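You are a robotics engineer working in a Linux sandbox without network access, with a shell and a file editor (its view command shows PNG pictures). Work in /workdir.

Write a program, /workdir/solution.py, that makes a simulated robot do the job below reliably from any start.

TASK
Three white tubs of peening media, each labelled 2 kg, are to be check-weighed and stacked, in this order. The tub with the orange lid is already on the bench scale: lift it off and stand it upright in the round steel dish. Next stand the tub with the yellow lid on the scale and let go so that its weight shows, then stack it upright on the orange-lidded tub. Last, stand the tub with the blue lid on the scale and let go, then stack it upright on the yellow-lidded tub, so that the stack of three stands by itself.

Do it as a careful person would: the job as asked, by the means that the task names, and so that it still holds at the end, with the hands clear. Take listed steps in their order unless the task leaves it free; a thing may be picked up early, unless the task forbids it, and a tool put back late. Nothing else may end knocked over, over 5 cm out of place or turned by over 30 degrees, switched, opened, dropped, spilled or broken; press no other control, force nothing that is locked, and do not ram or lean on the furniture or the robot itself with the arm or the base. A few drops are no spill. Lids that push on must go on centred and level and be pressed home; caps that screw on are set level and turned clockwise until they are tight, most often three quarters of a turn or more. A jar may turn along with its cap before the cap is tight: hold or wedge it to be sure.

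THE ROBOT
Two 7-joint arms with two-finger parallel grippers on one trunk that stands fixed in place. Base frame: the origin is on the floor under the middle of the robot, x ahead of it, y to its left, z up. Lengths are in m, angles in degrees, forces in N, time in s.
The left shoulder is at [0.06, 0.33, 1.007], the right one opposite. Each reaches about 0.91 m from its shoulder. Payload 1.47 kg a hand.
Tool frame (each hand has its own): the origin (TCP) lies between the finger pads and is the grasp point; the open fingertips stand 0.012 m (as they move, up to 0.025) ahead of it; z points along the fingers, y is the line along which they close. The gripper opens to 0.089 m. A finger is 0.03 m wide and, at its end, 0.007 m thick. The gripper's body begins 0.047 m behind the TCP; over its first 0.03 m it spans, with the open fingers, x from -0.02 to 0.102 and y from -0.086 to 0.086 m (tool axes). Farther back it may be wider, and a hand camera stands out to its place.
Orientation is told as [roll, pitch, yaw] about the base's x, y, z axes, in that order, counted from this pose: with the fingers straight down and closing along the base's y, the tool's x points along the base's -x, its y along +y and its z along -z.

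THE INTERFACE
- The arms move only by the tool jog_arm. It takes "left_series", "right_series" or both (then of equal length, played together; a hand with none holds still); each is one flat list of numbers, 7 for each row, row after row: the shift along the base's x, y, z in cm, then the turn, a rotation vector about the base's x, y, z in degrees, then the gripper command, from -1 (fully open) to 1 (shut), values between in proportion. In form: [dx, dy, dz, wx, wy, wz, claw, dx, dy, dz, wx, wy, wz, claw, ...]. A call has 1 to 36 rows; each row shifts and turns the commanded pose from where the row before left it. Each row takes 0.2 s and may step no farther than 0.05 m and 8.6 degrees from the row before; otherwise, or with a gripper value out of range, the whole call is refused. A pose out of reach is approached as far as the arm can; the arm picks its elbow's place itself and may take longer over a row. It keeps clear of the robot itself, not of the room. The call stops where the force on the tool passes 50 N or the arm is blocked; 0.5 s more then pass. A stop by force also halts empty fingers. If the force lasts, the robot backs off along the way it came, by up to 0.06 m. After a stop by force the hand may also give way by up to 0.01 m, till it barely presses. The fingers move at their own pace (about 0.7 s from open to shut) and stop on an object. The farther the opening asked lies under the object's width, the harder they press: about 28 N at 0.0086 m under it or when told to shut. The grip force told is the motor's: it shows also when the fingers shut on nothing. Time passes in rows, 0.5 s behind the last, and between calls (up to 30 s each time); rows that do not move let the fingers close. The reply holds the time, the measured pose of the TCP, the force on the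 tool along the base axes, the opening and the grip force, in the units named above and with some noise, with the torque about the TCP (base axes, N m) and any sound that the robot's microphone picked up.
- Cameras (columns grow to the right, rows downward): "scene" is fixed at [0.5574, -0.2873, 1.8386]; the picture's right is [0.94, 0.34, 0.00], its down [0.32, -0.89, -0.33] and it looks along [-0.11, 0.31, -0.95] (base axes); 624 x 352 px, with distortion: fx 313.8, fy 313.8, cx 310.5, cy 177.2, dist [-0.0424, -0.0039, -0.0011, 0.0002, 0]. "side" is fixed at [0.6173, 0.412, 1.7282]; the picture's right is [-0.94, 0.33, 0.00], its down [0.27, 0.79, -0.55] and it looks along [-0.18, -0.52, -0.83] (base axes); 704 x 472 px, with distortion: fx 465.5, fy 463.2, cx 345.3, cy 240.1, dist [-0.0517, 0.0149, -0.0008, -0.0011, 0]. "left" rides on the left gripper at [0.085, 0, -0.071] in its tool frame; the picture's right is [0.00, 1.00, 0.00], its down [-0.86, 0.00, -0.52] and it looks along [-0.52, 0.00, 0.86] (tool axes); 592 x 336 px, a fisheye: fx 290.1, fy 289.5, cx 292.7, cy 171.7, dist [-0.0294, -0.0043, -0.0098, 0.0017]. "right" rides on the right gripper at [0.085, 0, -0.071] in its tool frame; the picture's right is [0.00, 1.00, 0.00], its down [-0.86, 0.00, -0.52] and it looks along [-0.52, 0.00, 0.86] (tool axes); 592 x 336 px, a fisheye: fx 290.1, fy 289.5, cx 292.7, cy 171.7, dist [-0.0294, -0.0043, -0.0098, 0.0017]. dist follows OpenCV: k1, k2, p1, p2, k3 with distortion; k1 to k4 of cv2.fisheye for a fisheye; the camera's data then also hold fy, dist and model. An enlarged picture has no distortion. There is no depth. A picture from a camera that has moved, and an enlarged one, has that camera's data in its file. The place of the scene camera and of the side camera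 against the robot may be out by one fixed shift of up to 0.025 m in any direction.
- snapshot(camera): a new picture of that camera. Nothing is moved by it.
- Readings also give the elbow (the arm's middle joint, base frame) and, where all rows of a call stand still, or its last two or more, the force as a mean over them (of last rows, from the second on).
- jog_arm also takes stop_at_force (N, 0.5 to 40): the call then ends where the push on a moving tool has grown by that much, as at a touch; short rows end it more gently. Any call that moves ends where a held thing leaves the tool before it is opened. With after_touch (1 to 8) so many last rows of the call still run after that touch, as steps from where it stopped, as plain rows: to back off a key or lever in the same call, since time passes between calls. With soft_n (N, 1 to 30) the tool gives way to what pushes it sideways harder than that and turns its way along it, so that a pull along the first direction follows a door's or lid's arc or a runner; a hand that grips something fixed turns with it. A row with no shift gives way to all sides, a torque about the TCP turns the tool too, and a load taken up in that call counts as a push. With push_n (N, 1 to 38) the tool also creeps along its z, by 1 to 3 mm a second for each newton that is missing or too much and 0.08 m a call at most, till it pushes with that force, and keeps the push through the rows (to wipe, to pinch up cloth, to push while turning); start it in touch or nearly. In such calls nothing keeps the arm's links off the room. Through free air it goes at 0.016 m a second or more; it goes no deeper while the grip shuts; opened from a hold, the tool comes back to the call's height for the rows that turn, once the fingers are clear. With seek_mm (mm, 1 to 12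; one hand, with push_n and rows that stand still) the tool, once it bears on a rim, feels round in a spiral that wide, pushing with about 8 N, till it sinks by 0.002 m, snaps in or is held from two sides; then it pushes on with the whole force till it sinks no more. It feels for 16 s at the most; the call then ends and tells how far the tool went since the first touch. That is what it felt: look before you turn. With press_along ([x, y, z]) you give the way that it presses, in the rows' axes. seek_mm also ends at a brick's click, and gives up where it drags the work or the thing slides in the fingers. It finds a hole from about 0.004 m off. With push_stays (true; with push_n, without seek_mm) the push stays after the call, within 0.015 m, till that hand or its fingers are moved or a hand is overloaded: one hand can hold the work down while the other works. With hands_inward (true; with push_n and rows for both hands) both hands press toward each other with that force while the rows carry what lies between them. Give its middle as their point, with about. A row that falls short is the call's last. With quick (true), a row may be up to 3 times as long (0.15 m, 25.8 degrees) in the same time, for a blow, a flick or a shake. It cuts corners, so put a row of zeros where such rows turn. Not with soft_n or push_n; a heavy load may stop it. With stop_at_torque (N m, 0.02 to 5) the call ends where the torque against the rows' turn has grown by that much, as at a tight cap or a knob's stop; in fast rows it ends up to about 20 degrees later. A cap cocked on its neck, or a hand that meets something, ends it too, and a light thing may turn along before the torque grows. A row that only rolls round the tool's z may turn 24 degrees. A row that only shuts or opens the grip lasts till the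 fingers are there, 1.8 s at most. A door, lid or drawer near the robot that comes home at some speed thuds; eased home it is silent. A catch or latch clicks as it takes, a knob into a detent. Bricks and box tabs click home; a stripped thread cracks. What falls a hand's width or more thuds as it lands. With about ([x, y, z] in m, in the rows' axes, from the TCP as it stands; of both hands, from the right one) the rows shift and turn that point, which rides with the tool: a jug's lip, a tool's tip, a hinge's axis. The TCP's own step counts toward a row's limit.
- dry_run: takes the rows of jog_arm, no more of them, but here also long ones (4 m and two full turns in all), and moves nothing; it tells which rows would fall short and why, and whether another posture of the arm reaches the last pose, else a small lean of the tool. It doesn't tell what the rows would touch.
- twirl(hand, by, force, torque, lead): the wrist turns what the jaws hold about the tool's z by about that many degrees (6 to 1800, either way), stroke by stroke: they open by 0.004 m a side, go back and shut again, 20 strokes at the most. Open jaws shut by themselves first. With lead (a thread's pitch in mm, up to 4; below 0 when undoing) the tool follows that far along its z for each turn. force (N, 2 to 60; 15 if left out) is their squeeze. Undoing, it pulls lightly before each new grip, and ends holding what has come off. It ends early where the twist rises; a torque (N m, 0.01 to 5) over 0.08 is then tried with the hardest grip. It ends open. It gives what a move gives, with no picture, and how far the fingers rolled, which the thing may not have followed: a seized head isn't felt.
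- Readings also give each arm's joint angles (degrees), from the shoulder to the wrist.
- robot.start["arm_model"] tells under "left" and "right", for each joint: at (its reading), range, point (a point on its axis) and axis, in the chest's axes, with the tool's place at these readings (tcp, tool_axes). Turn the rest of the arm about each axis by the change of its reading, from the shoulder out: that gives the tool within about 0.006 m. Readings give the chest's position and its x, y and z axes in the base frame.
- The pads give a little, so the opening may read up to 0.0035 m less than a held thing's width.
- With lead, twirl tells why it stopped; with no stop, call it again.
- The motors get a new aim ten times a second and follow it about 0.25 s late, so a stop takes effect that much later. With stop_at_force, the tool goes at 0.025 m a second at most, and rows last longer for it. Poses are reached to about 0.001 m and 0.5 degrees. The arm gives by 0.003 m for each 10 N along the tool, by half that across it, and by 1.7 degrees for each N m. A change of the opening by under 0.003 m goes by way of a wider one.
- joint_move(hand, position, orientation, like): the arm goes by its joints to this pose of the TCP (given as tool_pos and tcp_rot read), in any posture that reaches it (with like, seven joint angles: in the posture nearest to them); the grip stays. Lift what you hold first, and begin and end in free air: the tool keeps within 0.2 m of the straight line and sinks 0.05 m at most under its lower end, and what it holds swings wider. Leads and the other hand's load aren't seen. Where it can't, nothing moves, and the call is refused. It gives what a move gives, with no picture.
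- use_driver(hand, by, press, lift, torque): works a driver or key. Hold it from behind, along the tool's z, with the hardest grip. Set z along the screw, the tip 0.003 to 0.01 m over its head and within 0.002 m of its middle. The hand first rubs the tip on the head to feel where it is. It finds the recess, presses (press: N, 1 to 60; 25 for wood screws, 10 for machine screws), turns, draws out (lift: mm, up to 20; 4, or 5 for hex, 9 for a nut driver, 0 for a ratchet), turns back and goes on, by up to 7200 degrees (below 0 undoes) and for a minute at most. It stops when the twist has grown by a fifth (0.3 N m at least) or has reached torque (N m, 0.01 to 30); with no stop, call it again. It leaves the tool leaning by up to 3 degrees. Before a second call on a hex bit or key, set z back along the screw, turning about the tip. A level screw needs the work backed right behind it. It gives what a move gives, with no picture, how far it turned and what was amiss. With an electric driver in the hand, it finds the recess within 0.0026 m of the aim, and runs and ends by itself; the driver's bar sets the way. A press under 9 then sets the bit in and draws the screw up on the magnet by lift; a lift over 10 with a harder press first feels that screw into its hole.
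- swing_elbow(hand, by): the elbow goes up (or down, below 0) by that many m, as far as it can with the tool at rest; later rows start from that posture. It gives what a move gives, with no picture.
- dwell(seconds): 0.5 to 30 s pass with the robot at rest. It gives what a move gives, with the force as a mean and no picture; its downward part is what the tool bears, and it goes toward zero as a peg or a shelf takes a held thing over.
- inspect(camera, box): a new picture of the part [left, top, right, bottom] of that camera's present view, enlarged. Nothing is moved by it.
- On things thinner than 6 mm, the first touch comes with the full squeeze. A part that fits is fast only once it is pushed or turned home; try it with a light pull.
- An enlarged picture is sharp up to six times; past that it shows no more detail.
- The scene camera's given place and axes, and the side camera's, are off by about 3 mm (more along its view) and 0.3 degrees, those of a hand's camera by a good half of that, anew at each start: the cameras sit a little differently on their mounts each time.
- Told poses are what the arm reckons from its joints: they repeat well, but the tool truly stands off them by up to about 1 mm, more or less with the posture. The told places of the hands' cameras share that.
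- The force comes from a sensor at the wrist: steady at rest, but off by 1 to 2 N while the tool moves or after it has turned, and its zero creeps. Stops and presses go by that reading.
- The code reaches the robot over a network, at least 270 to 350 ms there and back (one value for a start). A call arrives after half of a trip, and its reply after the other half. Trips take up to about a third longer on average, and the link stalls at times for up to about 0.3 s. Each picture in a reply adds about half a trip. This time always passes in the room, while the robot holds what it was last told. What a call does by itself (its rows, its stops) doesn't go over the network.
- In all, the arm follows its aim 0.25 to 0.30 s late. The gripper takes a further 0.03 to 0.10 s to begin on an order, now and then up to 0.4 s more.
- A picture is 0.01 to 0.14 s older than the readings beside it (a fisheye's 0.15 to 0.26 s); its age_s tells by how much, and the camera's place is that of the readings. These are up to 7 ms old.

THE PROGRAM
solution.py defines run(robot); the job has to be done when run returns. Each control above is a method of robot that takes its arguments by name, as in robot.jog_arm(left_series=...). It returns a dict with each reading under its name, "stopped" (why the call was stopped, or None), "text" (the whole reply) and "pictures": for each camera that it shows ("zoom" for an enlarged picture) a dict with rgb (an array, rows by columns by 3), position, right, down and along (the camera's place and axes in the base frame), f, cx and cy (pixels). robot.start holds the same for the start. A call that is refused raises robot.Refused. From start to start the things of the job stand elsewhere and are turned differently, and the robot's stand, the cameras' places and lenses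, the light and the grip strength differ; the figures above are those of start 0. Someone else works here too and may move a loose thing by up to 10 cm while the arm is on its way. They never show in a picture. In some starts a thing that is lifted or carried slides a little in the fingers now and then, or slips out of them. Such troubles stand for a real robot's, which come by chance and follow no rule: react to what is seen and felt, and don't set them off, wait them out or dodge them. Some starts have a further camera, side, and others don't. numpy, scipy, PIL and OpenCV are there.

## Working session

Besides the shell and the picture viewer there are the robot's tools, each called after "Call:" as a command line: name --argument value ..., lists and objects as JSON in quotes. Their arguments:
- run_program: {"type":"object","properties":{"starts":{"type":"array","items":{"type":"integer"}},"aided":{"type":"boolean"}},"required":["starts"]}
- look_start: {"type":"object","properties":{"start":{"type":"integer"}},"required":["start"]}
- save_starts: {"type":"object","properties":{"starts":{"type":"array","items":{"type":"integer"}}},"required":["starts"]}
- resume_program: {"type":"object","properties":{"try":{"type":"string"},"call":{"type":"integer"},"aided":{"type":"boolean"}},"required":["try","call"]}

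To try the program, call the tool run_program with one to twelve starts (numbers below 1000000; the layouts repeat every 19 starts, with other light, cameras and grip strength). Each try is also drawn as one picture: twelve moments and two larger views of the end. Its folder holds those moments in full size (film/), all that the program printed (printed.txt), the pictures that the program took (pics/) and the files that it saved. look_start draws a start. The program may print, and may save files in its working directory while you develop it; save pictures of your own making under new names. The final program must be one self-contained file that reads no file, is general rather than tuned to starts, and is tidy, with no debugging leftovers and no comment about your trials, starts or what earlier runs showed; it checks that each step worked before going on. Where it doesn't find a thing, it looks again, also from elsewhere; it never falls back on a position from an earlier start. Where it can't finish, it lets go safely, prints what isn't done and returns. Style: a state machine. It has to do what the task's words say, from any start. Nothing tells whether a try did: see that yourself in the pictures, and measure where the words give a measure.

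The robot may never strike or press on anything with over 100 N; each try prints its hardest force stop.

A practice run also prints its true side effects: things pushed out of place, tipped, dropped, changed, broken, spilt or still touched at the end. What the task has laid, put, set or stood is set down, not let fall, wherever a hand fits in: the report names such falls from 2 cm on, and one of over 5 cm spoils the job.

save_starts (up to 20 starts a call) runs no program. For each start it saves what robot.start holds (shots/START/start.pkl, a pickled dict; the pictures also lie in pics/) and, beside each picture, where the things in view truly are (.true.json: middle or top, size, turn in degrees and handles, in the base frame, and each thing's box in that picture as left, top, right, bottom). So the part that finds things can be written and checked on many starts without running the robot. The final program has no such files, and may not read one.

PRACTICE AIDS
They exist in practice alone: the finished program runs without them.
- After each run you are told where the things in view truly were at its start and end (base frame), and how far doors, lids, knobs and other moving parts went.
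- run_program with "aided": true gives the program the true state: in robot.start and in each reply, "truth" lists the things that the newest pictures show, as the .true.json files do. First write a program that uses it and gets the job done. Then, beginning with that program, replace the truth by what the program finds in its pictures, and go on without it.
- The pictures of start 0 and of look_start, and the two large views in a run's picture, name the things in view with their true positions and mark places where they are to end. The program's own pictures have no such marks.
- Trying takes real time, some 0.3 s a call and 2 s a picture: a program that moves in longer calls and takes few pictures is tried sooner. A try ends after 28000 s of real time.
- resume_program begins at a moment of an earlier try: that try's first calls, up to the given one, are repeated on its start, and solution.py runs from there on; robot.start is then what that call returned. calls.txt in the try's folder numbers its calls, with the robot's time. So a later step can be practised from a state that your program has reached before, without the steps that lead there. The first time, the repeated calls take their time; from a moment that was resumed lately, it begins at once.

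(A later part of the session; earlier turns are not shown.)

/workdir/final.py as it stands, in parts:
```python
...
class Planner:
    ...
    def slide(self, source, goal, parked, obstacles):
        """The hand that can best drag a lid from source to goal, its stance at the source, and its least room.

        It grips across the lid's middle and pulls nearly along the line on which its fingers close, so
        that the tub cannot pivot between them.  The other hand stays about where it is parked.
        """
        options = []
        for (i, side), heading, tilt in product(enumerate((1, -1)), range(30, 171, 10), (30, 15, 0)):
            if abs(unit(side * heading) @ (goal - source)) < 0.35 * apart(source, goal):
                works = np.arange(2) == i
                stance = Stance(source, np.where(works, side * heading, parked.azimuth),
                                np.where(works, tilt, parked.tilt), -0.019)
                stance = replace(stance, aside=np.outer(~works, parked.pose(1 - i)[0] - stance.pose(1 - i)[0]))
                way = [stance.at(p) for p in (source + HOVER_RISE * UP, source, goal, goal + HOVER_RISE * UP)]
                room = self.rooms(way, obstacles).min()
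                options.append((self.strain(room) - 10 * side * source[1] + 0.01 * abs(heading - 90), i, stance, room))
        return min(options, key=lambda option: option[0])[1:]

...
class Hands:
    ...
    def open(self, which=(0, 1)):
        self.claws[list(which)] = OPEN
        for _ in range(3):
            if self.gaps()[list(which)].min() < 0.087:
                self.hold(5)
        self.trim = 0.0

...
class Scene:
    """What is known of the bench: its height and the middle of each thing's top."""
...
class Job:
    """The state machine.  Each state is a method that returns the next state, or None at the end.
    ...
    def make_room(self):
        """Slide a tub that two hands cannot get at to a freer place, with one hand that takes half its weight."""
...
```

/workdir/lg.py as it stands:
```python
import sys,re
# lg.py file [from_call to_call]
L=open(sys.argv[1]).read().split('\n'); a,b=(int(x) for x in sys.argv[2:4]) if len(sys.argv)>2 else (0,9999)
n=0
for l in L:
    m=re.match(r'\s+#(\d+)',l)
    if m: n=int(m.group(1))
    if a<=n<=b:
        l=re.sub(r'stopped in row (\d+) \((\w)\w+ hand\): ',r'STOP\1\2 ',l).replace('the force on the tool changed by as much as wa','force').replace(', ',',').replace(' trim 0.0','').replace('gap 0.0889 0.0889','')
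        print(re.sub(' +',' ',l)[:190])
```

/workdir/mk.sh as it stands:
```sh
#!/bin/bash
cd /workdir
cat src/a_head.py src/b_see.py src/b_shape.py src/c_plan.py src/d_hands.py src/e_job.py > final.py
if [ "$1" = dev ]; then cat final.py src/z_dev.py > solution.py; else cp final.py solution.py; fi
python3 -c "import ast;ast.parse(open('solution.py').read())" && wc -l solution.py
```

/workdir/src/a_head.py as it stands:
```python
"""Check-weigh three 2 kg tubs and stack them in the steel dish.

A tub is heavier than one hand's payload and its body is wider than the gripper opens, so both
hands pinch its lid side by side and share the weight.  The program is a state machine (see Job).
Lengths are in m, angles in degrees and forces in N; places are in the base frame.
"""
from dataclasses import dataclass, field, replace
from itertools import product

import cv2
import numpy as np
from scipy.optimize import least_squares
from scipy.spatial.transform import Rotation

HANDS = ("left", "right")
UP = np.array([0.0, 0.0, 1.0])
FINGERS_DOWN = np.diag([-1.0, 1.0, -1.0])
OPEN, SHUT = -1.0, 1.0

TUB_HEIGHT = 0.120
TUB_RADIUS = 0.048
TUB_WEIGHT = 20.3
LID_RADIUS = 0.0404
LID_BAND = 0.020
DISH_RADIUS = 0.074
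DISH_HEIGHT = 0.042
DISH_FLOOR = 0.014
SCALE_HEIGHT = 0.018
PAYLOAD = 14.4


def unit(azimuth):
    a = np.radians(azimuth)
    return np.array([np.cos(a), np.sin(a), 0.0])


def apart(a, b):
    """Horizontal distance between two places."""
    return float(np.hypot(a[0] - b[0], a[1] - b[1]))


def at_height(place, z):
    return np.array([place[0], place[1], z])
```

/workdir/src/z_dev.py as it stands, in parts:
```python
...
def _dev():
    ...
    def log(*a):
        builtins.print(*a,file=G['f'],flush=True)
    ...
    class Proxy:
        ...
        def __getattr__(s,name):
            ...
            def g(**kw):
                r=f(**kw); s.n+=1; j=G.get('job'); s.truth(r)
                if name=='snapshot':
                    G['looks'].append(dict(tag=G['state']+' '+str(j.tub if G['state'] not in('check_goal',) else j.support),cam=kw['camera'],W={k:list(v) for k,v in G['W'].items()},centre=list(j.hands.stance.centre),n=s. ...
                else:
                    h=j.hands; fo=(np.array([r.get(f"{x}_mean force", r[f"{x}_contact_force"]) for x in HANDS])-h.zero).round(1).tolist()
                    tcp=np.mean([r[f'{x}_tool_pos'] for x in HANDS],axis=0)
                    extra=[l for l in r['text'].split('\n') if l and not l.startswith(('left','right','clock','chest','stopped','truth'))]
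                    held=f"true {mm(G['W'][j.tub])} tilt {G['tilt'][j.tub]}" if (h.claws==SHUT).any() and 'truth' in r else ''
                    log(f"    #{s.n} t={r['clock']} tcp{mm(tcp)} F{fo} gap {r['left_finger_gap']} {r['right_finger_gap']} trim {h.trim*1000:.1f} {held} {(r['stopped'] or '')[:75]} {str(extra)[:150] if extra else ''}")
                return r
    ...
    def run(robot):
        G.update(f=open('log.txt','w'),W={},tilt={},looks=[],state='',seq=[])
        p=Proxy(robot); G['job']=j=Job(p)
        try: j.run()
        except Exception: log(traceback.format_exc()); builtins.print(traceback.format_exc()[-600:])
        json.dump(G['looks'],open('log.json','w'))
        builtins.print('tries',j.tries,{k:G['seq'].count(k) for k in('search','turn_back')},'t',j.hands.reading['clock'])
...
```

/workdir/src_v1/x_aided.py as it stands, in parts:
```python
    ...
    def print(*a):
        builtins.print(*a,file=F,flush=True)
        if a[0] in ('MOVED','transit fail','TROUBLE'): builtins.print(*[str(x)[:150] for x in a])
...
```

```bash
cd /workdir && sed -i 's/range(30, 171, 10), (30, 15, 0))/range(30, 171, 10), (30, 45, 15, 0))/; s/< 0.35 \* apart(source, goal)/< 0.45 * apart(source, goal)/' src/c_plan.py && cat > src/y_awk.py <<'E'


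def _awk():
    todo={1:(.055,.08),3:(.08,-.06),4:(.02,.055)}
    grip=Job.grip; freer=Scene.freer_place
    def g(s):
        if s.done in todo:
            d=todo.pop(s.done); Scene.freer_place=lambda sc,t: sc.places[t]+[*d,0]
            try: return s.make_room()
            finally: Scene.freer_place=freer
        return grip(s)
    Job.grip=g
_awk()
E
./mk.sh dev; cat final.py src/y_awk.py src/z_dev.py > solution.py; python3 p13.py | tail -10; for s in $(seq 0 18); do python3 -c "
import json,glob
f=glob.glob('shots/$s/pics/*scene*.true.json')
if f:
    t=json.load(open(f[0])); t=t if isinstance(t,list) else t.get('things',t)
    print($s,[ (round(x['centre'][0],2),round(x['centre'][1],2)) for x in t if x['name']=='bench scale'],end='; ')
"; done
```

```text
1072 solution.py
0.63 blue (0.06, 0.07) room -34 slide left 150.0 15.0 -6 after 15 view [-0.09   0.     0.127] 0.3
0.63 blue (0.06, 0.0) room -10 slide right -90.0 45.0 51 after 15 view [-0.03   0.002  0.079] 0.2
0.63 blue (0, 0.05) room -27 slide left 170.0 45.0 10 after 15 view [-0.03   0.001  0.079] 0.2
0.63 blue (0, 0.025) room -13 slide left 120.0 15.0 27 after 15 view [-0.03   0.001  0.079] 0.2
0.63 blue (0.06, -0.03) room -5 slide right -90.0 30.0 32 after 15 view [0.    0.    0.055] 0.2
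0.63 yellow (0.09, 0.1) room -58 slide left 110.0 45.0 44 after 9 view [-0.09  -0.031  0.127] 0.3
0.63 yellow (0.09, 0) room -11 slide left 100.0 45.0 35 after 9 view [-0.03  -0.008  0.079] 0.2
0.63 yellow (0.09, -0.05) room -9 slide left 90.0 45.0 8 after 9 view [0.    0.    0.055] 0.3
0.63 blue (0.09, -0.1) room -38 slide right -110.0 30.0 39 after 16 view [-0.06   0.02   0.103] 0.2
0.63 blue (0.09, -0.05) room -15 slide right -100.0 45.0 38 after 16 view [-0.03   0.008  0.079] 0.3
0 [(0.63, -0.12)]; 1 [(0.58, -0.12)]; 2 [(0.53, -0.12)]; 3 [(0.53, -0.07)]; 4 [(0.63, -0.07)]; 5 [(0.58, -0.07)]; 6 [(0.58, -0.12)]; 7 [(0.53, -0.12)]; 8 [(0.53, -0.07)]; 9 [(0.63, -0.07)]; 10 [(0.58, -0.07)]; 11 [(0.58, -0.12)]; 12 [(0.53, -0.12)]; 13 [(0.53, -0.07)]; 14 [(0.63, -0.07)]; 15 [(0.58, -0.07)]; 16 [(0.63, -0.07)]; 17 [(0.58, -0.07)]; 18 [(0.58, -0.07)]; 
```

Call:
run_program --starts '[4,14]' --aided true

```text
start 4: the program ran to its end; ended at 395 s after 160 calls; force stops 0; side effects: none; picture: runs/016_start4/film.png
truly, at the start (base frame, m): coarse steel shot tub middle [0.63, -0.07, 0.928], turned -90.0 degrees; steel parts dish middle [0.65, 0.11, 0.871], turned -90.0 degrees; fine steel shot tub middle [0.65, 0.25, 0.91], turned -90.0 degrees; bench scale middle [0.63, -0.07, 0.859], turned -90.0 degrees; ceramic bead tub middle [0.64, -0.23, 0.91], turned -90.0 degrees
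truly, at the end (base frame, m): coarse steel shot tub middle [0.649, 0.112, 0.924], turned -90.0 degrees; steel parts dish middle [0.65, 0.11, 0.871], turned -90.0 degrees; fine steel shot tub middle [0.629, 0.248, 0.91], turned -90.0 degrees; bench scale middle [0.63, -0.07, 0.859], turned -90.0 degrees; ceramic bead tub middle [0.64, -0.23, 0.91], turned -90.0 degrees; bench scale tare button middle [0.544, -0.125, 0.869], slid to -0.0 (shut 0.0, open 0.002)
truly, parts that move: bench scale tare button slides from 0 (shut) to 2 (open) mm: -0 at the start, -0 to -0 on the way, -0 at the end
Stopped: a step has failed too often. Not done: stand the yellow-lidded tub on the scale; stand the yellow-lidded tub on the orange-lidded tub; stand the blue-lidded tub on the scale; stand the blue-lidded tub on the yellow-lidded tub.
tries [1, 11, 0, 0, 0, 0] {'search': 1, 'turn_back': 0} t 394.8

start 14: the program ran to its end; ended at 417 s after 168 calls; force stops 0; side effects: none; picture: runs/016_start14/film.png
truly, at the start (base frame, m): coarse steel shot tub middle [0.63, -0.07, 0.928], turned -90.0 degrees; steel parts dish middle [0.65, 0.11, 0.871], turned -90.0 degrees; fine steel shot tub middle [0.65, 0.25, 0.91], turned -90.0 degrees; bench scale middle [0.63, -0.07, 0.859], turned -90.0 degrees; ceramic bead tub middle [0.64, -0.23, 0.91], turned -90.0 degrees
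truly, at the end (base frame, m): coarse steel shot tub middle [0.649, 0.11, 0.924], turned -90.0 degrees; steel parts dish middle [0.65, 0.11, 0.871], turned -90.0 degrees; fine steel shot tub middle [0.629, 0.242, 0.91], turned -89.0 degrees; bench scale middle [0.63, -0.07, 0.859], turned -90.0 degrees; ceramic bead tub middle [0.64, -0.23, 0.91], turned -90.0 degrees; bench scale tare button middle [0.544, -0.125, 0.869], slid to -0.0 (shut 0.0, open 0.002)
truly, parts that move: bench scale tare button slides from 0 (shut) to 2 (open) mm: -0 at the start, -0 to -0 on the way, -0 at the end
Stopped: a step has failed too often. Not done: stand the yellow-lidded tub on the scale; stand the yellow-lidded tub on the orange-lidded tub; stand the blue-lidded tub on the scale; stand the blue-lidded tub on the yellow-lidded tub.
tries [1, 11, 0, 0, 0, 0] {'search': 1, 'turn_back': 0} t 416.8
```

```bash
cd /workdir && python3 lg.py runs/016_start4/log.txt 28 88 | cut -c1-150; echo; python3 lg.py runs/016_start14/log.txt 70 92 | cut -c1-150
```

```text
 #29 t=59.8 tcp[647,113,1012] F[[0.2,-0.0,-11.6],[-0.2,0.2,-8.7]] gap 0.0756 0.0775 true [649,111,1024] tilt 1 
lower orange dish done 0
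 #32 t=63.0 tcp[646,113,1012] F[[0.1,-0.1,-11.1],[0.0,0.2,-9.4]] gap 0.0756 0.0775 true [649,111,1024] tilt 1 
 #33 t=66.5 tcp[646,113,975] F[[0.2,-0.3,-10.0],[-0.3,0.4,-9.3]] gap 0.0756 0.0775 true [649,111,986] tilt 1 
 #34 t=68.7 tcp[646,113,974] F[[-0.6,0.8,-5.2],[-0.6,1.8,-3.6]] gap 0.0756 0.0775 true [649,111,986] tilt 1 
 #35 t=70.7 tcp[646,114,974] F[[-0.1,1.1,0.9],[0.5,3.8,-0.8]] gap 0.0756 0.0775 true [649,111,985] tilt 1 
release orange dish done 0
 #36 t=74.4 tcp[647,114,973] F[[0.1,-0.4,-0.3],[-0.4,0.4,-0.3]] gap 0.0888 0.0888 
 #37 t=77.9 tcp[643,112,1021] F[[-0.0,-0.2,0.1],[-0.5,0.3,-0.4]] gap 0.0888 0.0888 
 sees orange [649,113,984] err [0,1,0]
verify orange dish done 0
 sees orange [649,113,983] err [0,1,-1]
next_step orange dish done 1
check_goal yellow scale done 1
 #40 t=85.6 tcp[622,-85,1033] F[[-0.2,0.1,-0.4],[-0.5,0.3,0.1]] gap 0.0888 0.0888 
 sees scale [630,-69,867] err [0,1,-1]
approach yellow scale done 1
 #43 t=94.3 tcp[641,250,1022] F[[0.1,-0.3,0.2],[-0.4,0.1,-0.1]] gap 0.0888 0.0888 
 #46 t=100.1 tcp[644,252,1015] F[[0.0,-0.2,0.4],[-0.4,-0.0,0.1]] gap 0.0888 0.0888 
 sees yellow [650,251,969] err [0,1,-1]
grip yellow scale done 1 [ 80. -115.] [55. 35.] 12
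make_room yellow scale done 1
 #49 t=109.4 tcp[351,0,1260] F[[-0.2,-0.2,-0.3],[-0.5,0.2,0.1]] gap 0.0888 0.0888 
 #50 t=117.7 tcp[498,-9,1166] F[[-0.3,-0.5,-0.6],[-0.4,0.2,-0.0]] gap 0.0888 0.0888 
 #51 t=122.0 tcp[498,-9,1112] F[[0.2,-0.2,0.0],[-0.2,0.1,0.0]] gap 0.0888 0.0888 
 #52 t=124.5 tcp[498,-9,1112] F[[-0.2,-0.1,0.3],[-0.0,0.0,-0.0]] gap 0.0809 0.0888 true [650,250,970] tilt 0 
 #53 t=126.5 tcp[497,-9,1112] F[[0.2,0.2,-2.2],[-0.0,0.0,-0.1]] gap 0.0809 0.0888 true [650,250,970] tilt 0 
 #54 t=128.6 tcp[498,-9,1113] F[[-0.3,0.9,-7.9],[-0.0,0.0,-0.2]] gap 0.0809 0.0888 true [650,250,970] tilt 0 
 #55 t=134.4 tcp[553,70,1113] F[[-1.5,-2.6,-8.8],[-0.2,-0.2,-0.1]] gap 0.0809 0.0888 true [706,327,970] tilt 0 
 #56 t=136.4 tcp[553,70,1112] F[[-2.5,-3.2,0.0],[0.0,-0.2,-0.2]] gap 0.0809 0.0888 true [706,327,970] tilt 0 
 #57 t=138.5 tcp[553,71,1112] F[[-0.5,-0.5,-0.7],[0.0,-0.2,-0.1]] gap 0.0888 0.0888 
 #58 t=141.6 tcp[553,71,1167] F[[-0.1,-0.0,-0.2],[0.0,-0.1,-0.2]] gap 0.0888 0.0888 
 #59 t=147.4 tcp[441,33,1213] F[[-0.1,0.1,-0.2],[0.1,-0.0,0.0]] gap 0.0888 0.0888 
 #60 t=152.2 tcp[351,0,1260] F[[-0.0,0.1,-0.1],[0.0,-0.1,0.0]] gap 0.0888 0.0888 
 sees yellow [705,331,969] err [-1,4,-1]
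 sees yellow [705,331,969] err [-1,4,-1]
next_step yellow scale done 1
check_goal yellow scale done 1
 #61 t=160.8 tcp[628,-84,1031] F[[0.1,-0.0,0.4],[0.2,-0.0,0.0]] gap 0.0888 0.0888 
 sees scale [629,-69,867] err [-1,1,-1]
approach yellow scale done 1
 #64 t=170.7 tcp[666,322,1036] F[[0.1,0.2,0.5],[0.4,0.2,0.0]] gap 0.0888 0.0888 
 sees yellow [706,328,969] err [0,1,-1]
make_room yellow scale done 1
 #67 t=179.6 tcp[351,0,1260] F[[-0.1,-0.0,0.2],[0.3,0.1,-0.0]] gap 0.0888 0.0888 
 #68 t=188.4 tcp[527,31,1167] F[[0.0,0.1,-0.0],[0.3,0.0,0.1]] gap 0.0888 0.0888 
 #69 t=192.6 tcp[527,31,1112] F[[0.1,-0.3,-0.1],[-0.0,0.1,-0.1]] gap 0.0888 0.0888 
 #70 t=194.9 tcp[527,30,1112] F[[-1.3,-1.1,1.7],[0.1,-0.1,-0.0]] gap 0.0812 0.0888 true [706,327,970] tilt 0 
 #71 t=197.0 tcp[527,30,1113] F[[0.1,-2.4,-0.1],[0.2,-0.2,-0.1]] gap 0.0812 0.0888 true [706,327,970] tilt 0 
 #72 t=199.0 tcp[527,30,1114] F[[0.5,-0.6,-3.8],[0.0,-0.2,0.0]] gap 0.0812 0.0888 true [706,328,970] tilt 0 
 #73 t=201.1 tcp[526,31,1115] F[[-0.5,1.0,-10.1],[0.1,-0.3,-0.1]] gap 0.0812 0.0888 true [706,328,970] tilt 0 
 #74 t=207.6 tcp[449,-49,1114] F[[1.4,2.4,-12.5],[0.2,0.1,0.1]] gap 0.0812 0.0888 true [629,248,970] tilt 0 
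 #75 t=209.6 tcp[449,-50,1112] F[[1.8,1.8,0.1],[-0.0,0.1,0.2]] gap 0.0812 0.0888 true [629,248,970] tilt 0 
 #76 t=211.7 tcp[449,-50,1112] F[[0.3,0.4,-0.4],[0.1,-0.0,0.2]] gap 0.0888 0.0888 
 #77 t=214.7 tcp[448,-49,1166] F[[-0.3,0.3,0.2],[-0.1,0.1,0.0]] gap 0.0888 0.0888 
 #78 t=222.7 tcp[351,1,1260] F[[-0.2,0.4,0.5],[-0.2,0.0,0.0]] gap 0.0888 0.0888 
 sees yellow [628,248,969] err [-1,0,-1]
next_step yellow scale done 1
check_goal yellow scale done 1
 #79 t=231.7 tcp[625,-84,1034] F[[-0.2,0.6,0.5],[-0.2,0.1,0.3]] gap 0.0888 0.0888 
 sees scale [628,-69,867] err [-2,1,-1]
approach yellow scale done 1
 #82 t=239.8 tcp[626,212,1033] F[[0.1,0.4,0.7],[-0.1,0.0,0.2]] gap 0.0888 0.0888 
 sees yellow [629,249,969] err [0,1,-1]
grip yellow scale done 1 [ 80. -105.] [55. 35.] 12
 #85 t=242.1 tcp[627,210,1033] F[[0.2,0.7,0.8],[-0.1,0.0,0.2]] gap 0.0888 0.0888 
release yellow scale done 1
 #86 t=243.2 tcp[627,208,1035] F[[-0.4,0.8,0.7],[-0.3,0.1,0.4]] gap 0.0888 0.0888 
 sees yellow [629,209,1042] err [0,-39,72]
verify yellow scale done 1
 sees yellow [629,249,969] err [0,1,-1]
next_step yellow scale done 1
check_goal yellow scale done 1

 #70 t=182.9 tcp[350,0,1259] F[[-0.6,-0.1,-0.2],[-0.1,-0.2,0.2]] gap 0.0887 0.0887 
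 #71 t=188.6 tcp[426,13,1212] F[[-0.5,0.2,-0.1],[-0.1,-0.0,-0.1]] gap 0.0887 0.0887 
 #72 t=193.5 tcp[524,32,1165] F[[-0.6,0.1,0.1],[0.1,-0.2,-0.1]] gap 0.0887 0.0887 
 #73 t=197.7 tcp[525,32,1110] F[[-0.1,0.0,0.2],[-0.2,0.1,0.2]] gap 0.0887 0.0887 
 #74 t=200.0 tcp[524,31,1110] F[[-3.0,-1.0,0.5],[0.1,-0.1,-0.0]] gap 0.0804 0.0887 true [705,328,970] tilt 0 
 #75 t=202.1 tcp[524,31,1111] F[[-4.6,-2.0,-0.7],[0.1,-0.1,-0.2]] gap 0.0804 0.0887 true [705,328,970] tilt 0 
 #76 t=204.1 tcp[524,31,1112] F[[-3.1,-1.8,-3.3],[-0.1,-0.1,-0.2]] gap 0.0804 0.0887 true [705,328,970] tilt 0 
 #77 t=206.2 tcp[524,31,1113] F[[-2.1,-1.5,-6.3],[-0.1,-0.3,-0.1]] gap 0.0804 0.0887 true [705,328,970] tilt 0 
 #78 t=208.2 tcp[525,31,1114] F[[-1.6,-1.2,-12.1],[-0.0,-0.3,-0.3]] gap 0.0804 0.0887 true [705,328,970] tilt 0 
 #79 t=214.9 tcp[448,-55,1114] F[[0.2,0.5,-15.0],[0.0,0.2,0.1]] gap 0.0804 0.0887 true [629,242,970] tilt 0 
 #80 t=217.2 tcp[448,-55,1111] F[[-4.3,-0.1,-0.1],[-0.1,-0.1,0.1]] gap 0.0804 0.0887 true [629,242,970] tilt 0 
 #81 t=220.1 tcp[448,-55,1111] F[[-0.5,-0.0,-0.7],[-0.0,-0.0,0.2]] gap 0.0887 0.0887 
 #82 t=223.2 tcp[448,-55,1166] F[[-0.1,-0.1,0.0],[-0.1,0.2,-0.0]] gap 0.0887 0.0887 
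 #83 t=231.6 tcp[350,-1,1261] F[[-0.4,-0.2,-0.5],[0.0,0.2,-0.0]] gap 0.0887 0.0887 
 sees yellow [628,246,966] err [-1,4,-4]
next_step yellow scale done 1
check_goal yellow scale done 1
 #84 t=240.8 tcp[625,-86,1033] F[[-0.2,-0.4,-0.5],[-0.2,0.1,-0.1]] gap 0.0887 0.0887 
 sees scale [628,-71,867] err [-2,-1,-1]
approach yellow scale done 1
 #87 t=249.2 tcp[626,217,1033] F[[-0.8,-1.0,-1.0],[0.5,-0.2,0.5]] gap 0.0887 0.0887 
 #90 t=253.9 tcp[626,219,1031] F[[-1.0,-0.7,-0.9],[0.1,-0.0,0.2]] gap 0.0887 0.0887 
 sees yellow [628,242,969] err [-1,0,-1]
grip yellow scale done 1 [ 80. -100.] [55. 35.] 12
```

```bash
cd /workdir && ls runs/016_start4/film; python3 lg.py runs/016_start4/log.txt 86 110 | cut -c1-150; cat > solution.py <<'E'
def run(robot):
    print(robot.start["text"])
    m=robot.start.get("arm_model")
    r=robot.dwell(seconds=0.5); print(r["text"])
E
python3 -c "
import pickle
s=pickle.load(open('shots/0/start.pkl','rb'))
for h in ('left','right'): print(s['arm_model'][h]['range'])"
```

```text
00_0s.png
01_19s.png
02_37s.png
03_66s.png
04_94s.png
05_118s.png
06_142s.png
07_171s.png
08_210s.png
09_280s.png
10_341s.png
11_395s.png
 #86 t=243.2 tcp[627,208,1035] F[[-0.4,0.8,0.7],[-0.3,0.1,0.4]] gap 0.0888 0.0888 
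 sees yellow [629,209,1042] err [0,-39,72]
verify yellow scale done 1
 sees yellow [629,249,969] err [0,1,-1]
next_step yellow scale done 1
check_goal yellow scale done 1
 #89 t=251.4 tcp[624,-84,1033] F[[-0.2,0.6,0.6],[-0.1,0.1,0.3]] gap 0.0888 0.0888 
 sees scale [629,-69,867] err [-1,1,-1]
approach yellow scale done 1
 #92 t=259.4 tcp[627,213,1033] F[[-0.0,0.4,0.9],[-0.2,-0.1,0.4]] gap 0.0888 0.0888 
 sees yellow [629,249,969] err [0,1,-1]
grip yellow scale done 1 [ 80. -105.] [55. 35.] 12
 #95 t=261.9 tcp[628,210,1033] F[[0.1,0.5,0.8],[-0.1,-0.1,0.4]] gap 0.0888 0.0888 
release yellow scale done 1
 #96 t=262.9 tcp[628,208,1035] F[[-0.2,0.3,0.9],[-0.4,-0.1,0.2]] gap 0.0888 0.0888 
 sees yellow [630,210,1042] err [1,-38,72]
verify yellow scale done 1
 sees yellow [629,249,969] err [0,1,-1]
next_step yellow scale done 1
check_goal yellow scale done 1
 #99 t=271.4 tcp[625,-84,1034] F[[-0.2,0.6,0.5],[-0.2,0.1,0.2]] gap 0.0888 0.0888 
 sees scale [628,-69,867] err [-2,1,-1]
approach yellow scale done 1
 #102 t=279.6 tcp[628,214,1033] F[[0.1,0.6,0.7],[-0.1,-0.2,0.2]] gap 0.0888 0.0888 
 sees yellow [629,249,969] err [0,1,-1]
grip yellow scale done 1 [ 80. -105.] [55. 35.] 12
 #105 t=281.9 tcp[628,211,1033] F[[0.4,0.8,1.2],[-0.2,0.1,0.2]] gap 0.0888 0.0888 
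release yellow scale done 1
 #106 t=283.0 tcp[628,209,1035] F[[-0.0,0.7,0.6],[-0.0,-0.2,0.2]] gap 0.0888 0.0888 
 sees yellow [630,210,1042] err [1,-38,72]
verify yellow scale done 1
 sees yellow [629,249,969] err [0,1,-1]
next_step yellow scale done 1
check_goal yellow scale done 1
 #109 t=291.7 tcp[624,-84,1033] F[[-0.4,0.6,0.5],[-0.1,-0.1,0.1]] gap 0.0888 0.0888 
 sees scale [629,-69,867] err [-1,1,-1]
approach yellow scale done 1
[[-175.0, 175.0], [-116.0, 118.0], [-175.0, 175.0], [-3.0, 181.0], [-175.0, 175.0], [-95.0, 178.0], [-175.0, 175.0]]
[[-175.0, 175.0], [-116.0, 118.0], [-175.0, 175.0], [-3.0, 181.0], [-175.0, 175.0], [-95.0, 178.0], [-175.0, 175.0]]
```

Call:
resume_program --try "runs/016_start4" --call 82 --aided true

```text
start 4: the program ran to its end; ended at 241 s after 1 calls; force stops 0; side effects: none; picture: runs/017_start4/film.png
truly, at the start (base frame, m): coarse steel shot tub middle [0.63, -0.07, 0.928], turned -90.0 degrees; steel parts dish middle [0.65, 0.11, 0.871], turned -90.0 degrees; fine steel shot tub middle [0.65, 0.25, 0.91], turned -90.0 degrees; bench scale middle [0.63, -0.07, 0.859], turned -90.0 degrees; ceramic bead tub middle [0.64, -0.23, 0.91], turned -90.0 degrees
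truly, at the end (base frame, m): coarse steel shot tub middle [0.649, 0.112, 0.924], turned -90.0 degrees; steel parts dish middle [0.65, 0.11, 0.871], turned -90.0 degrees; fine steel shot tub middle [0.629, 0.248, 0.91], turned -90.0 degrees; bench scale middle [0.63, -0.07, 0.859], turned -90.0 degrees; ceramic bead tub middle [0.64, -0.23, 0.91], turned -90.0 degrees; bearing ring middle [0.788, 0.287, 0.86], turned -72.0 degrees; bearing ring middle [0.788, 0.359, 0.86], turned -81.0 degrees; raw parts tray middle [0.815, 0.35, 0.861], turned -90.0 degrees; bright gear middle [0.842, 0.262, 0.859], turned -21.0 degrees; bright gear middle [0.84, 0.32, 0.859], turned -44.0 degrees; finished parts tray middle [0.813, 0.06, 0.861], turned -90.0 degrees; matt gear middle [0.84, 0.152, 0.859], turned -90.0 degrees; bearing ring middle [0.787, 0.436, 0.86], turned -90.0 degrees; matt gear middle [0.838, 0.092, 0.859], turned -59.0 degrees; bright gear middle [0.841, 0.38, 0.859], turned -67.0 degrees; bright gear middle [0.838, 0.44, 0.859], turned -90.0 degrees
truly, parts that move: bench scale tare button slides from 0 (shut) to 2 (open) mm: -0 at the start, -0 to -0 on the way, -0 at the end
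clock: 239.8
left_tool_pos: [0.6335, 0.2719, 1.0313]
left_tcp_rot: [-0.2, 54.8, 82.5]
left_contact_force: [0.2, 0.2, 0.6]
left_wrist_torque: [0.06, 0.0, 0.01]
left_finger_gap: 0.0888
left_gripper_force: 0.0
left_joint angles: [-16.3, 30.8, 3.5, 77.0, 48.6, 95.1, -116.2]
left_elbow: [0.248, 0.382, 1.2321]
right_tool_pos: [0.6186, 0.1529, 1.0346]
right_tcp_rot: [-0.4, 34.7, -101.2]
right_contact_force: [-0.1, 0.2, 0.3]
right_wrist_torque: [-0.06, -0.01, -0.01]
right_finger_gap: 0.0888
right_gripper_force: 0.0
right_joint angles: [175.8, -65.1, -94.6, 64.7, -53.9, 63.7, -20.1]
right_elbow: [0.331, -0.298, 1.1261]
right hand out of reach, approached as far as the arm can: row 15 (row 15: joint 1 at its end (1 is at the shoulder); short by 0.014 m and 1.0 degrees)
left joints allow a turn about the tool's z of: [60.0, -290.0]
right joints allow a turn about the tool's z of: [190.0, -150.0]
chest position: [-0.0001, -0.0, 1.007]
chest axes: [[1.0, 0.0, 0.0001], [0.0, 1.0, 0.0], [-0.0001, 0.0, 1.0]]
clock: 241.2
left_tool_pos: [0.6335, 0.2716, 1.0316]
left_tcp_rot: [-0.3, 54.8, 82.5]
left_contact_force: [0.1, 0.2, 0.8]
left_mean force: [0.13, 0.22, 0.76]
left_wrist_torque: [0.1, -0.01, 0.02]
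left_finger_gap: 0.0888
left_gripper_force: 0.1
left_joint angles: [-16.3, 30.8, 3.5, 77.0, 48.6, 95.1, -116.2]
left_elbow: [0.248, 0.382, 1.2321]
right_tool_pos: [0.6184, 0.1531, 1.0347]
right_tcp_rot: [-0.3, 34.7, -101.2]
right_contact_force: [-0.2, 0.4, 0.3]
right_mean force: [-0.22, 0.28, 0.33]
right_wrist_torque: [-0.07, -0.02, -0.02]
right_finger_gap: 0.0888
right_gripper_force: 0.1
right_joint angles: [175.8, -65.1, -94.6, 64.8, -53.8, 63.7, -20.1]
right_elbow: [0.331, -0.2979, 1.1269]
chest position: [-0.0001, -0.0, 1.007]
chest axes: [[1.0, 0.0, 0.0], [0.0, 1.0, 0.0], [0.0, 0.0, 1.0]]
```

```bash
cd /workdir && python3 - <<'E'
import pickle,numpy as np
np.set_printoptions(precision=3,suppress=True)
s=pickle.load(open('shots/0/start.pkl','rb'))
print([k for k in s if k not in('pictures','text')])
for h in ('left','right'):
    m=s['arm_model'][h]; print(h,m['at']); print(np.hstack([m['point'],m['axis']]))
E
grep -h "joint angles" runs/0*/printed.txt | head -20; ls *.py; python3 - <<'E'
s=open('/workdir/src/z_dev.py').read()
s=s.replace("""                    log(f"    #{s.n} t""","""                    G['J'].append([s.n,G['state'],r['left_joint angles'],r['right_joint angles'],r['left_tool_pos'],r['right_tool_pos'],r['left_elbow'],r['right_elbow']])
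                    log(f"    #{s.n} t""")
s=s.replace("looks=[],","looks=[],J=[],").replace("json.dump(G['looks'],open('log.json','w'))","json.dump(G['looks'],open('log.json','w')); json.dump(G['J'],open('joints.json','w'))")
s=s.replace("if l and not l.startswith(('left','right','clock','chest','stopped','truth'))]","if l and not l.startswith(('left_','right_','left joints','right joints','clock','chest','stopped','truth','stops so far'))]")
open('/workdir/src/z_dev.py','w').write(s)
E
```

```text
['stopped', 'clock', 'left_tool_pos', 'left_tcp_rot', 'left_contact_force', 'left_wrist_torque', 'left_finger_gap', 'left_gripper_force', 'left_joint angles', 'left_elbow', 'right_tool_pos', 'right_tcp_rot', 'right_contact_force', 'right_wrist_torque', 'right_finger_gap', 'right_gripper_force', 'right_joint angles', 'right_elbow', 'chest position', 'chest axes', 'arm_model']
left [44.76, -13.4, -0.97, 78.73, -0.16, 114.69, -136.28]
[[ 0.06   0.33   0.     0.     0.    -1.   ]
 [ 0.06   0.33   0.     0.704  0.71   0.   ]
 [ 0.012  0.378  0.285  0.165 -0.163 -0.973]
 [ 0.049  0.343  0.297  0.692  0.722 -0.004]
 [ 0.251  0.15   0.511 -0.657  0.628 -0.417]
 [ 0.251  0.15   0.511  0.692  0.722 -0.001]
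 [ 0.305  0.097  0.414  0.001  0.001  1.   ]]
right [44.67, -17.6, -3.24, 77.65, -1.2, 120.03, -138.95]
[[ 0.06  -0.33   0.     0.     0.     1.   ]
 [ 0.06  -0.33   0.    -0.703  0.711  0.   ]
 [-0.003 -0.392  0.279 -0.215 -0.213  0.953]
 [ 0.035 -0.359  0.295 -0.664  0.748  0.017]
 [ 0.23  -0.191  0.533  0.654  0.569  0.499]
 [ 0.23  -0.191  0.533 -0.656  0.755 -0.001]
 [ 0.288 -0.141  0.436 -0.001 -0.002 -1.   ]]
left_joint angles: [44.8, -13.4, -1.0, 78.7, -0.2, 114.7, -136.3]
right_joint angles: [44.7, -17.6, -3.2, 77.7, -1.2, 120.0, -139.0]
left_joint angles: [44.8, -13.4, -1.0, 78.7, -0.2, 114.7, -136.3]
right_joint angles: [44.7, -17.6, -3.2, 77.7, -1.2, 120.0, -138.9]
[] ['stopped', 'text', 'clock', 'left_tool_pos', 'left_tcp_rot', 'left_contact_force', 'left_mean force', 'left_wrist_torque', 'left_finger_gap', 'left_gripper_force', 'left_joint angles', 'left_elbow', 'right_tool_pos', 'right_tcp_rot', 'right_contact_force', 'right_mean force', 'right_wrist_torque', 'right_finger_gap', 'right_gripper_force', 'right_joint angles', 'right_elbow', "left joints allow a turn about the tool's z of", 'chest position', 'chest axes', 'truth', 'pictures']
left_joint angles: [-16.3, 30.8, 3.5, 77.0, 48.6, 95.1, -116.2]
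right_joint angles: [175.8, -65.1, -94.6, 64.7, -53.9, 63.7, -20.1]
left_joint angles: [-16.3, 30.8, 3.5, 77.0, 48.6, 95.1, -116.2]
right_joint angles: [175.8, -65.1, -94.6, 64.8, -53.8, 63.7, -20.1]
data.py
e1.py
e2.py
e3.py
e4.py
e5.py
e6.py
e7.py
e8.py
final.py
lg.py
lib.py
mos.py
p1.py
p10.py
p11.py
p12.py
p13.py
p2.py
p3.py
p4.py
p5.py
p6.py
p7.py
p8.py
p9.py
sm.py
solution.py
t1.py
t2.py
t3.py
t4.py
```

```bash
cd /workdir && ./mk.sh dev
```

```text
1073 solution.py
```

Call:
run_program --starts '[2,9,18,17]' --aided true

```text
start 2: the program ran to its end; ended at 113 s after 53 calls; force stops 0; side effects: dish tipped; dish was pushed out of place; picture: runs/018_start2/film.png
truly, at the start (base frame, m): coarse steel shot tub middle [0.53, -0.12, 0.928], turned -90.0 degrees; steel parts dish middle [0.55, 0.06, 0.871], turned -90.0 degrees; fine steel shot tub middle [0.55, 0.2, 0.91], turned -90.0 degrees; bench scale middle [0.53, -0.12, 0.859], turned -90.0 degrees; ceramic bead tub middle [0.54, -0.28, 0.91], turned -90.0 degrees; bench scale tare button middle [0.444, -0.175, 0.869], slid to -0.0 (shut 0.0, open 0.002)
truly, at the end (base frame, m): coarse steel shot tub middle [0.544, -0.07, 0.928], turned -109.0 degrees; steel parts dish middle [0.538, 0.039, 0.894], turned -75.0 degrees; fine steel shot tub middle [0.55, 0.2, 0.91], turned -90.0 degrees; bench scale middle [0.53, -0.12, 0.859], turned -90.0 degrees; ceramic bead tub middle [0.54, -0.28, 0.91], turned -90.0 degrees; bench scale tare button middle [0.444, -0.175, 0.869], slid to -0.0 (shut 0.0, open 0.002)
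truly, parts that move: bench scale tare button slides from 0 (shut) to 2 (open) mm: -0 at the start, -0 to -0 on the way, -0 at the end
Stopped: I see no dish. Not done: stand the orange-lidded tub on the dish; stand the yellow-lidded tub on the scale; stand the yellow-lidded tub on the orange-lidded tub; stand the blue-lidded tub on the scale; stand the blue-lidded tub on the yellow-lidded tub.
tries [2, 0, 0, 0, 0, 0] {'search': 2, 'turn_back': 0} t 113.2

start 9: the program ran to its end; ended at 464 s after 213 calls; force stops 0; side effects: none; picture: runs/018_start9/film.png
truly, at the start (base frame, m): coarse steel shot tub middle [0.63, -0.07, 0.928], turned -90.0 degrees; steel parts dish middle [0.65, 0.11, 0.871], turned -90.0 degrees; fine steel shot tub middle [0.65, 0.25, 0.91], turned -90.0 degrees; bench scale middle [0.63, -0.07, 0.859], turned -90.0 degrees; ceramic bead tub middle [0.64, -0.23, 0.91], turned -90.0 degrees; bench scale tare button middle [0.544, -0.125, 0.869], slid to -0.0 (shut 0.0, open 0.002)
truly, at the end (base frame, m): coarse steel shot tub middle [0.649, 0.109, 0.924], turned -91.0 degrees; steel parts dish middle [0.65, 0.11, 0.871], turned -90.0 degrees; fine steel shot tub middle [0.649, 0.11, 1.044], turned -78.0 degrees; bench scale middle [0.63, -0.07, 0.859], turned -90.0 degrees; ceramic bead tub middle [0.649, 0.111, 1.164], turned 178.0 degrees; bench scale tare button middle [0.544, -0.125, 0.869], slid to -0.0 (shut 0.0, open 0.002)
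truly, parts that move: bench scale tare button slides from 0 (shut) to 2 (open) mm: -0 at the start, -0 to -0 on the way, -0 at the end; start button slides from 0 (shut) to 4 (open) mm: -0 at the start, -0 to -0 on the way, -0 at the end; stop button slides from 0 (shut) to 4 (open) mm: -0 at the start, -0 to -0 on the way, -0 at the end
Done: the tubs are weighed and stand stacked in the dish.
tries [1, 1, 2, 1, 2, 1] {'search': 1, 'turn_back': 0} t 462.8

start 18: the program ran to its end; ended at 388 s after 180 calls; force stops 0; side effects: none; picture: runs/018_start18/film.png
truly, at the start (base frame, m): coarse steel shot tub middle [0.58, -0.07, 0.928], turned -90.0 degrees; steel parts dish middle [0.6, 0.11, 0.871], turned -90.0 degrees; fine steel shot tub middle [0.6, 0.25, 0.91], turned -90.0 degrees; bench scale middle [0.58, -0.07, 0.859], turned -90.0 degrees; ceramic bead tub middle [0.59, -0.23, 0.91], turned -90.0 degrees; bench scale tare button middle [0.494, -0.125, 0.869], slid to -0.0 (shut 0.0, open 0.002)
truly, at the end (base frame, m): coarse steel shot tub middle [0.6, 0.109, 0.924], turned -80.0 degrees; steel parts dish middle [0.6, 0.11, 0.871], turned -90.0 degrees; fine steel shot tub middle [0.601, 0.109, 1.044], turned -86.0 degrees; bench scale middle [0.58, -0.07, 0.859], turned -90.0 degrees; ceramic bead tub middle [0.6, 0.106, 1.164], turned -125.0 degrees; bench scale tare button middle [0.494, -0.125, 0.869], slid to -0.0 (shut 0.0, open 0.002)
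truly, parts that move: bench scale tare button slides from 0 (shut) to 2 (open) mm: -0 at the start, -0 to -0 on the way, -0 at the end; main switch turns from 0 (shut) to 90 (open) degrees: 90 at the start, 90 to 90 on the way, 90 at the end; start button slides from 0 (shut) to 4 (open) mm: -0 at the start, -0 to -0 on the way, -0 at the end; stop button slides from 0 (shut) to 4 (open) mm: -0 at the start, -0 to -0 on the way, -0 at the end
Done: the tubs are weighed and stand stacked in the dish.
tries [1, 1, 2, 1, 1, 1] {'search': 1, 'turn_back': 0} t 386.1

start 17: the program ran to its end; ended at 399 s after 181 calls; force stops 0; side effects: none; picture: runs/018_start17/film.png
truly, at the start (base frame, m): coarse steel shot tub middle [0.58, -0.07, 0.928], turned -90.0 degrees; steel parts dish middle [0.6, 0.11, 0.871], turned -90.0 degrees; fine steel shot tub middle [0.6, 0.25, 0.91], turned -90.0 degrees; bench scale middle [0.58, -0.07, 0.859], turned -90.0 degrees; ceramic bead tub middle [0.59, -0.23, 0.91], turned -90.0 degrees; bench scale tare button middle [0.494, -0.125, 0.869], slid to -0.0 (shut 0.0, open 0.002)
truly, at the end (base frame, m): coarse steel shot tub middle [0.598, 0.11, 0.924], turned -75.0 degrees; steel parts dish middle [0.6, 0.11, 0.871], turned -90.0 degrees; fine steel shot tub middle [0.599, 0.113, 1.044], turned -61.0 degrees; bench scale middle [0.58, -0.07, 0.859], turned -90.0 degrees; ceramic bead tub middle [0.598, 0.113, 1.164], turned -122.0 degrees; bench scale tare button middle [0.494, -0.125, 0.869], slid to -0.0 (shut 0.0, open 0.002)
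truly, parts that move: bench scale tare button slides from 0 (shut) to 2 (open) mm: -0 at the start, -0 to -0 on the way, -0 at the end; main switch turns from 0 (shut) to 90 (open) degrees: 90 at the start, 90 to 90 on the way, 90 at the end; start button slides from 0 (shut) to 4 (open) mm: -0 at the start, -0 to -0 on the way, -0 at the end; stop button slides from 0 (shut) to 4 (open) mm: -0 at the start, -0 to -0 on the way, -0 at the end
Done: the tubs are weighed and stand stacked in the dish.
tries [1, 2, 1, 1, 1, 1] {'search': 1, 'turn_back': 0} t 398.2
```

```bash
cd /workdir && python3 lg.py runs/018_start2/log.txt 0 40 | cut -c1-170; python3 sm.py 'runs/018_start*'
```

```text
begin None None done 0
 #1 t=4.2 tcp[460,0,1209] F[[0.2,0.9,-0.6],[0.8,0.4,0.3]] 
search None None done 0
 #2 t=6.9 tcp[480,0,1210] F[[-0.1,1.0,-0.8],[0.6,0.4,0.3]] 
 sees orange [532,-124,982] err [2,-4,-6]
 sees yellow [550,196,982] err [0,-4,12]
 sees blue [540,-275,982] err [0,5,12]
 sees dish [550,58,890] err [0,-2,-2]
 sees scale [532,-122,866] err [2,-2,-2]
next_step None None done 0
check_goal orange dish done 0
 #5 t=17.0 tcp[550,59,1026] F[[-0.2,1.1,-0.4],[0.4,0.3,0.3]] 
 sees dish [550,58,890] err [0,-2,-2]
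approach orange dish done 0
 #8 t=22.9 tcp[532,-123,1026] F[[-0.3,1.3,-0.5],[0.3,0.1,0.1]] 
 #11 t=26.9 tcp[532,-122,1034] F[[-0.2,1.2,-0.5],[0.4,0.1,-0.1]] 
 sees orange [531,-122,989] err [1,-2,1]
grip orange dish done 0 [130. -50.] [40. 50.] 7
 #14 t=30.1 tcp[532,-122,1034] F[[-0.2,1.2,-0.4],[0.4,0.1,-0.1]] 
 #15 t=35.2 tcp[532,-121,979] F[[0.0,-0.2,-0.1],[-0.1,-0.2,0.4]] 
 #18 t=38.9 tcp[531,-122,979] F[[-1.7,1.3,0.4],[2.1,-0.1,-0.1]] gap 0.0779 0.0756 true [530,-120,988] tilt 0 
lift orange dish done 0
 #19 t=41.6 tcp[532,-121,988] F[[-2.0,1.2,-8.3],[2.1,-0.7,-12.5]] gap 0.0779 0.0756 true [531,-120,998] tilt 1 
carry orange dish done 0
 !! MOVED dish [550,60,892] [539,40,965] tilt 38
 #20 t=45.8 tcp[536,-62,1017] F[[-0.9,3.0,-18.8],[1.2,-5.2,3.8]] gap 0.0528 0.0 true [535,-66,988] tilt 0 STOP12r the held thing left the tool; the commanded 
release orange dish done 0
 !! MOVED orange [535,-66,988] [544,-70,988] tilt 0
 #21 t=47.7 tcp[536,-61,1014] F[[0.3,0.3,0.4],[-0.0,0.3,-0.2]] 
 #22 t=51.2 tcp[536,-62,1072] F[[0.2,-0.1,0.0],[-0.1,0.5,-0.4]] 
 sees orange [536,-62,1027] err [-8,8,39]
verify orange dish done 0
 sees orange [545,-71,989] err [1,-1,1]
next_step orange dish done 0
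check_goal orange dish done 0
 #25 t=57.7 tcp[549,58,1030] F[[0.2,-0.5,0.2],[0.2,0.4,-0.1]] 
search orange dish done 0
 #28 t=63.4 tcp[529,58,1141] F[[0.2,0.0,-0.2],[-0.1,0.4,-0.0]] 
 #31 t=67.7 tcp[479,0,1210] F[[0.2,-0.2,-0.1],[0.2,0.4,0.0]] 
 #34 t=72.4 tcp[499,-160,1211] F[[0.3,-0.1,-0.1],[0.1,0.5,0.1]] 
 #37 t=78.4 tcp[499,160,1210] F[[0.2,-0.2,-0.3],[0.2,0.4,0.1]] 
 #40 t=83.9 tcp[550,-80,1261] F[[0.3,-0.4,0.0],[0.1,0.4,-0.0]] 
runs/018_start17/log.txt
  o>d gap 76/77>76/74 load 13.5 lat 8 tilt 0
  y>s gap 76/77>0/0 load 12.7 lat 3 tilt 2 #51LOST
  y>s gap 76/77>76/76 load 15.1 lat 4 tilt 4
  y>o gap 76/77>76/75 load 13.5 lat 6 tilt 1
  b>s gap 76/77>72/77 load 13.1 lat 9 tilt 1
  b>y gap 76/77>75/77 load 12.3 lat 4 tilt 0
runs/018_start18/log.txt
  o>d gap 76/77>76/77 load 12.5 lat 5 tilt 1
  y>s gap 77/76>74/76 load 14.2 lat 8 tilt 1
  y>o gap 76/76>0/0 load 13.3 lat 5 tilt 0 #82LOST
  y>o gap 77/77>77/77 load 14.8 lat 3 tilt 1
  b>s gap 78/74>78/74 load 13.4 lat 5 tilt 1
  b>y gap 78/76>75/75 load 15.1 lat 6 tilt 2
runs/018_start2/log.txt
  o>d gap 78/76>53/0 load 18.8 lat 3 tilt 1 !! MOVED dish [550, 60, 892] [539, 40, 965] tilt 38 #20LOST !! MOVED orange [535, -66, 988] [544, -70, 988] tilt 0 search let_go_safely
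runs/018_start9/log.txt
  o>d gap 77/78>72/77 load 13.4 lat 5 tilt 1
  y>s gap 76/78>72/77 load 14.5 lat 8 tilt 1
  y>o gap 76/78>0/10 load 10.6 lat 2 tilt 0 #90LOST
  y>o gap 77/77>77/72 load 14.0 lat 7 tilt 1
  b>s gap 77/77>77/77 load 14.1 lat 3 tilt 1
  b>y gap 78/77>67/0 load 15.1 lat 8 tilt 18 #171LOST
  b>y gap 78/77>77/73 load 14.8 lat 4 tilt 1
```

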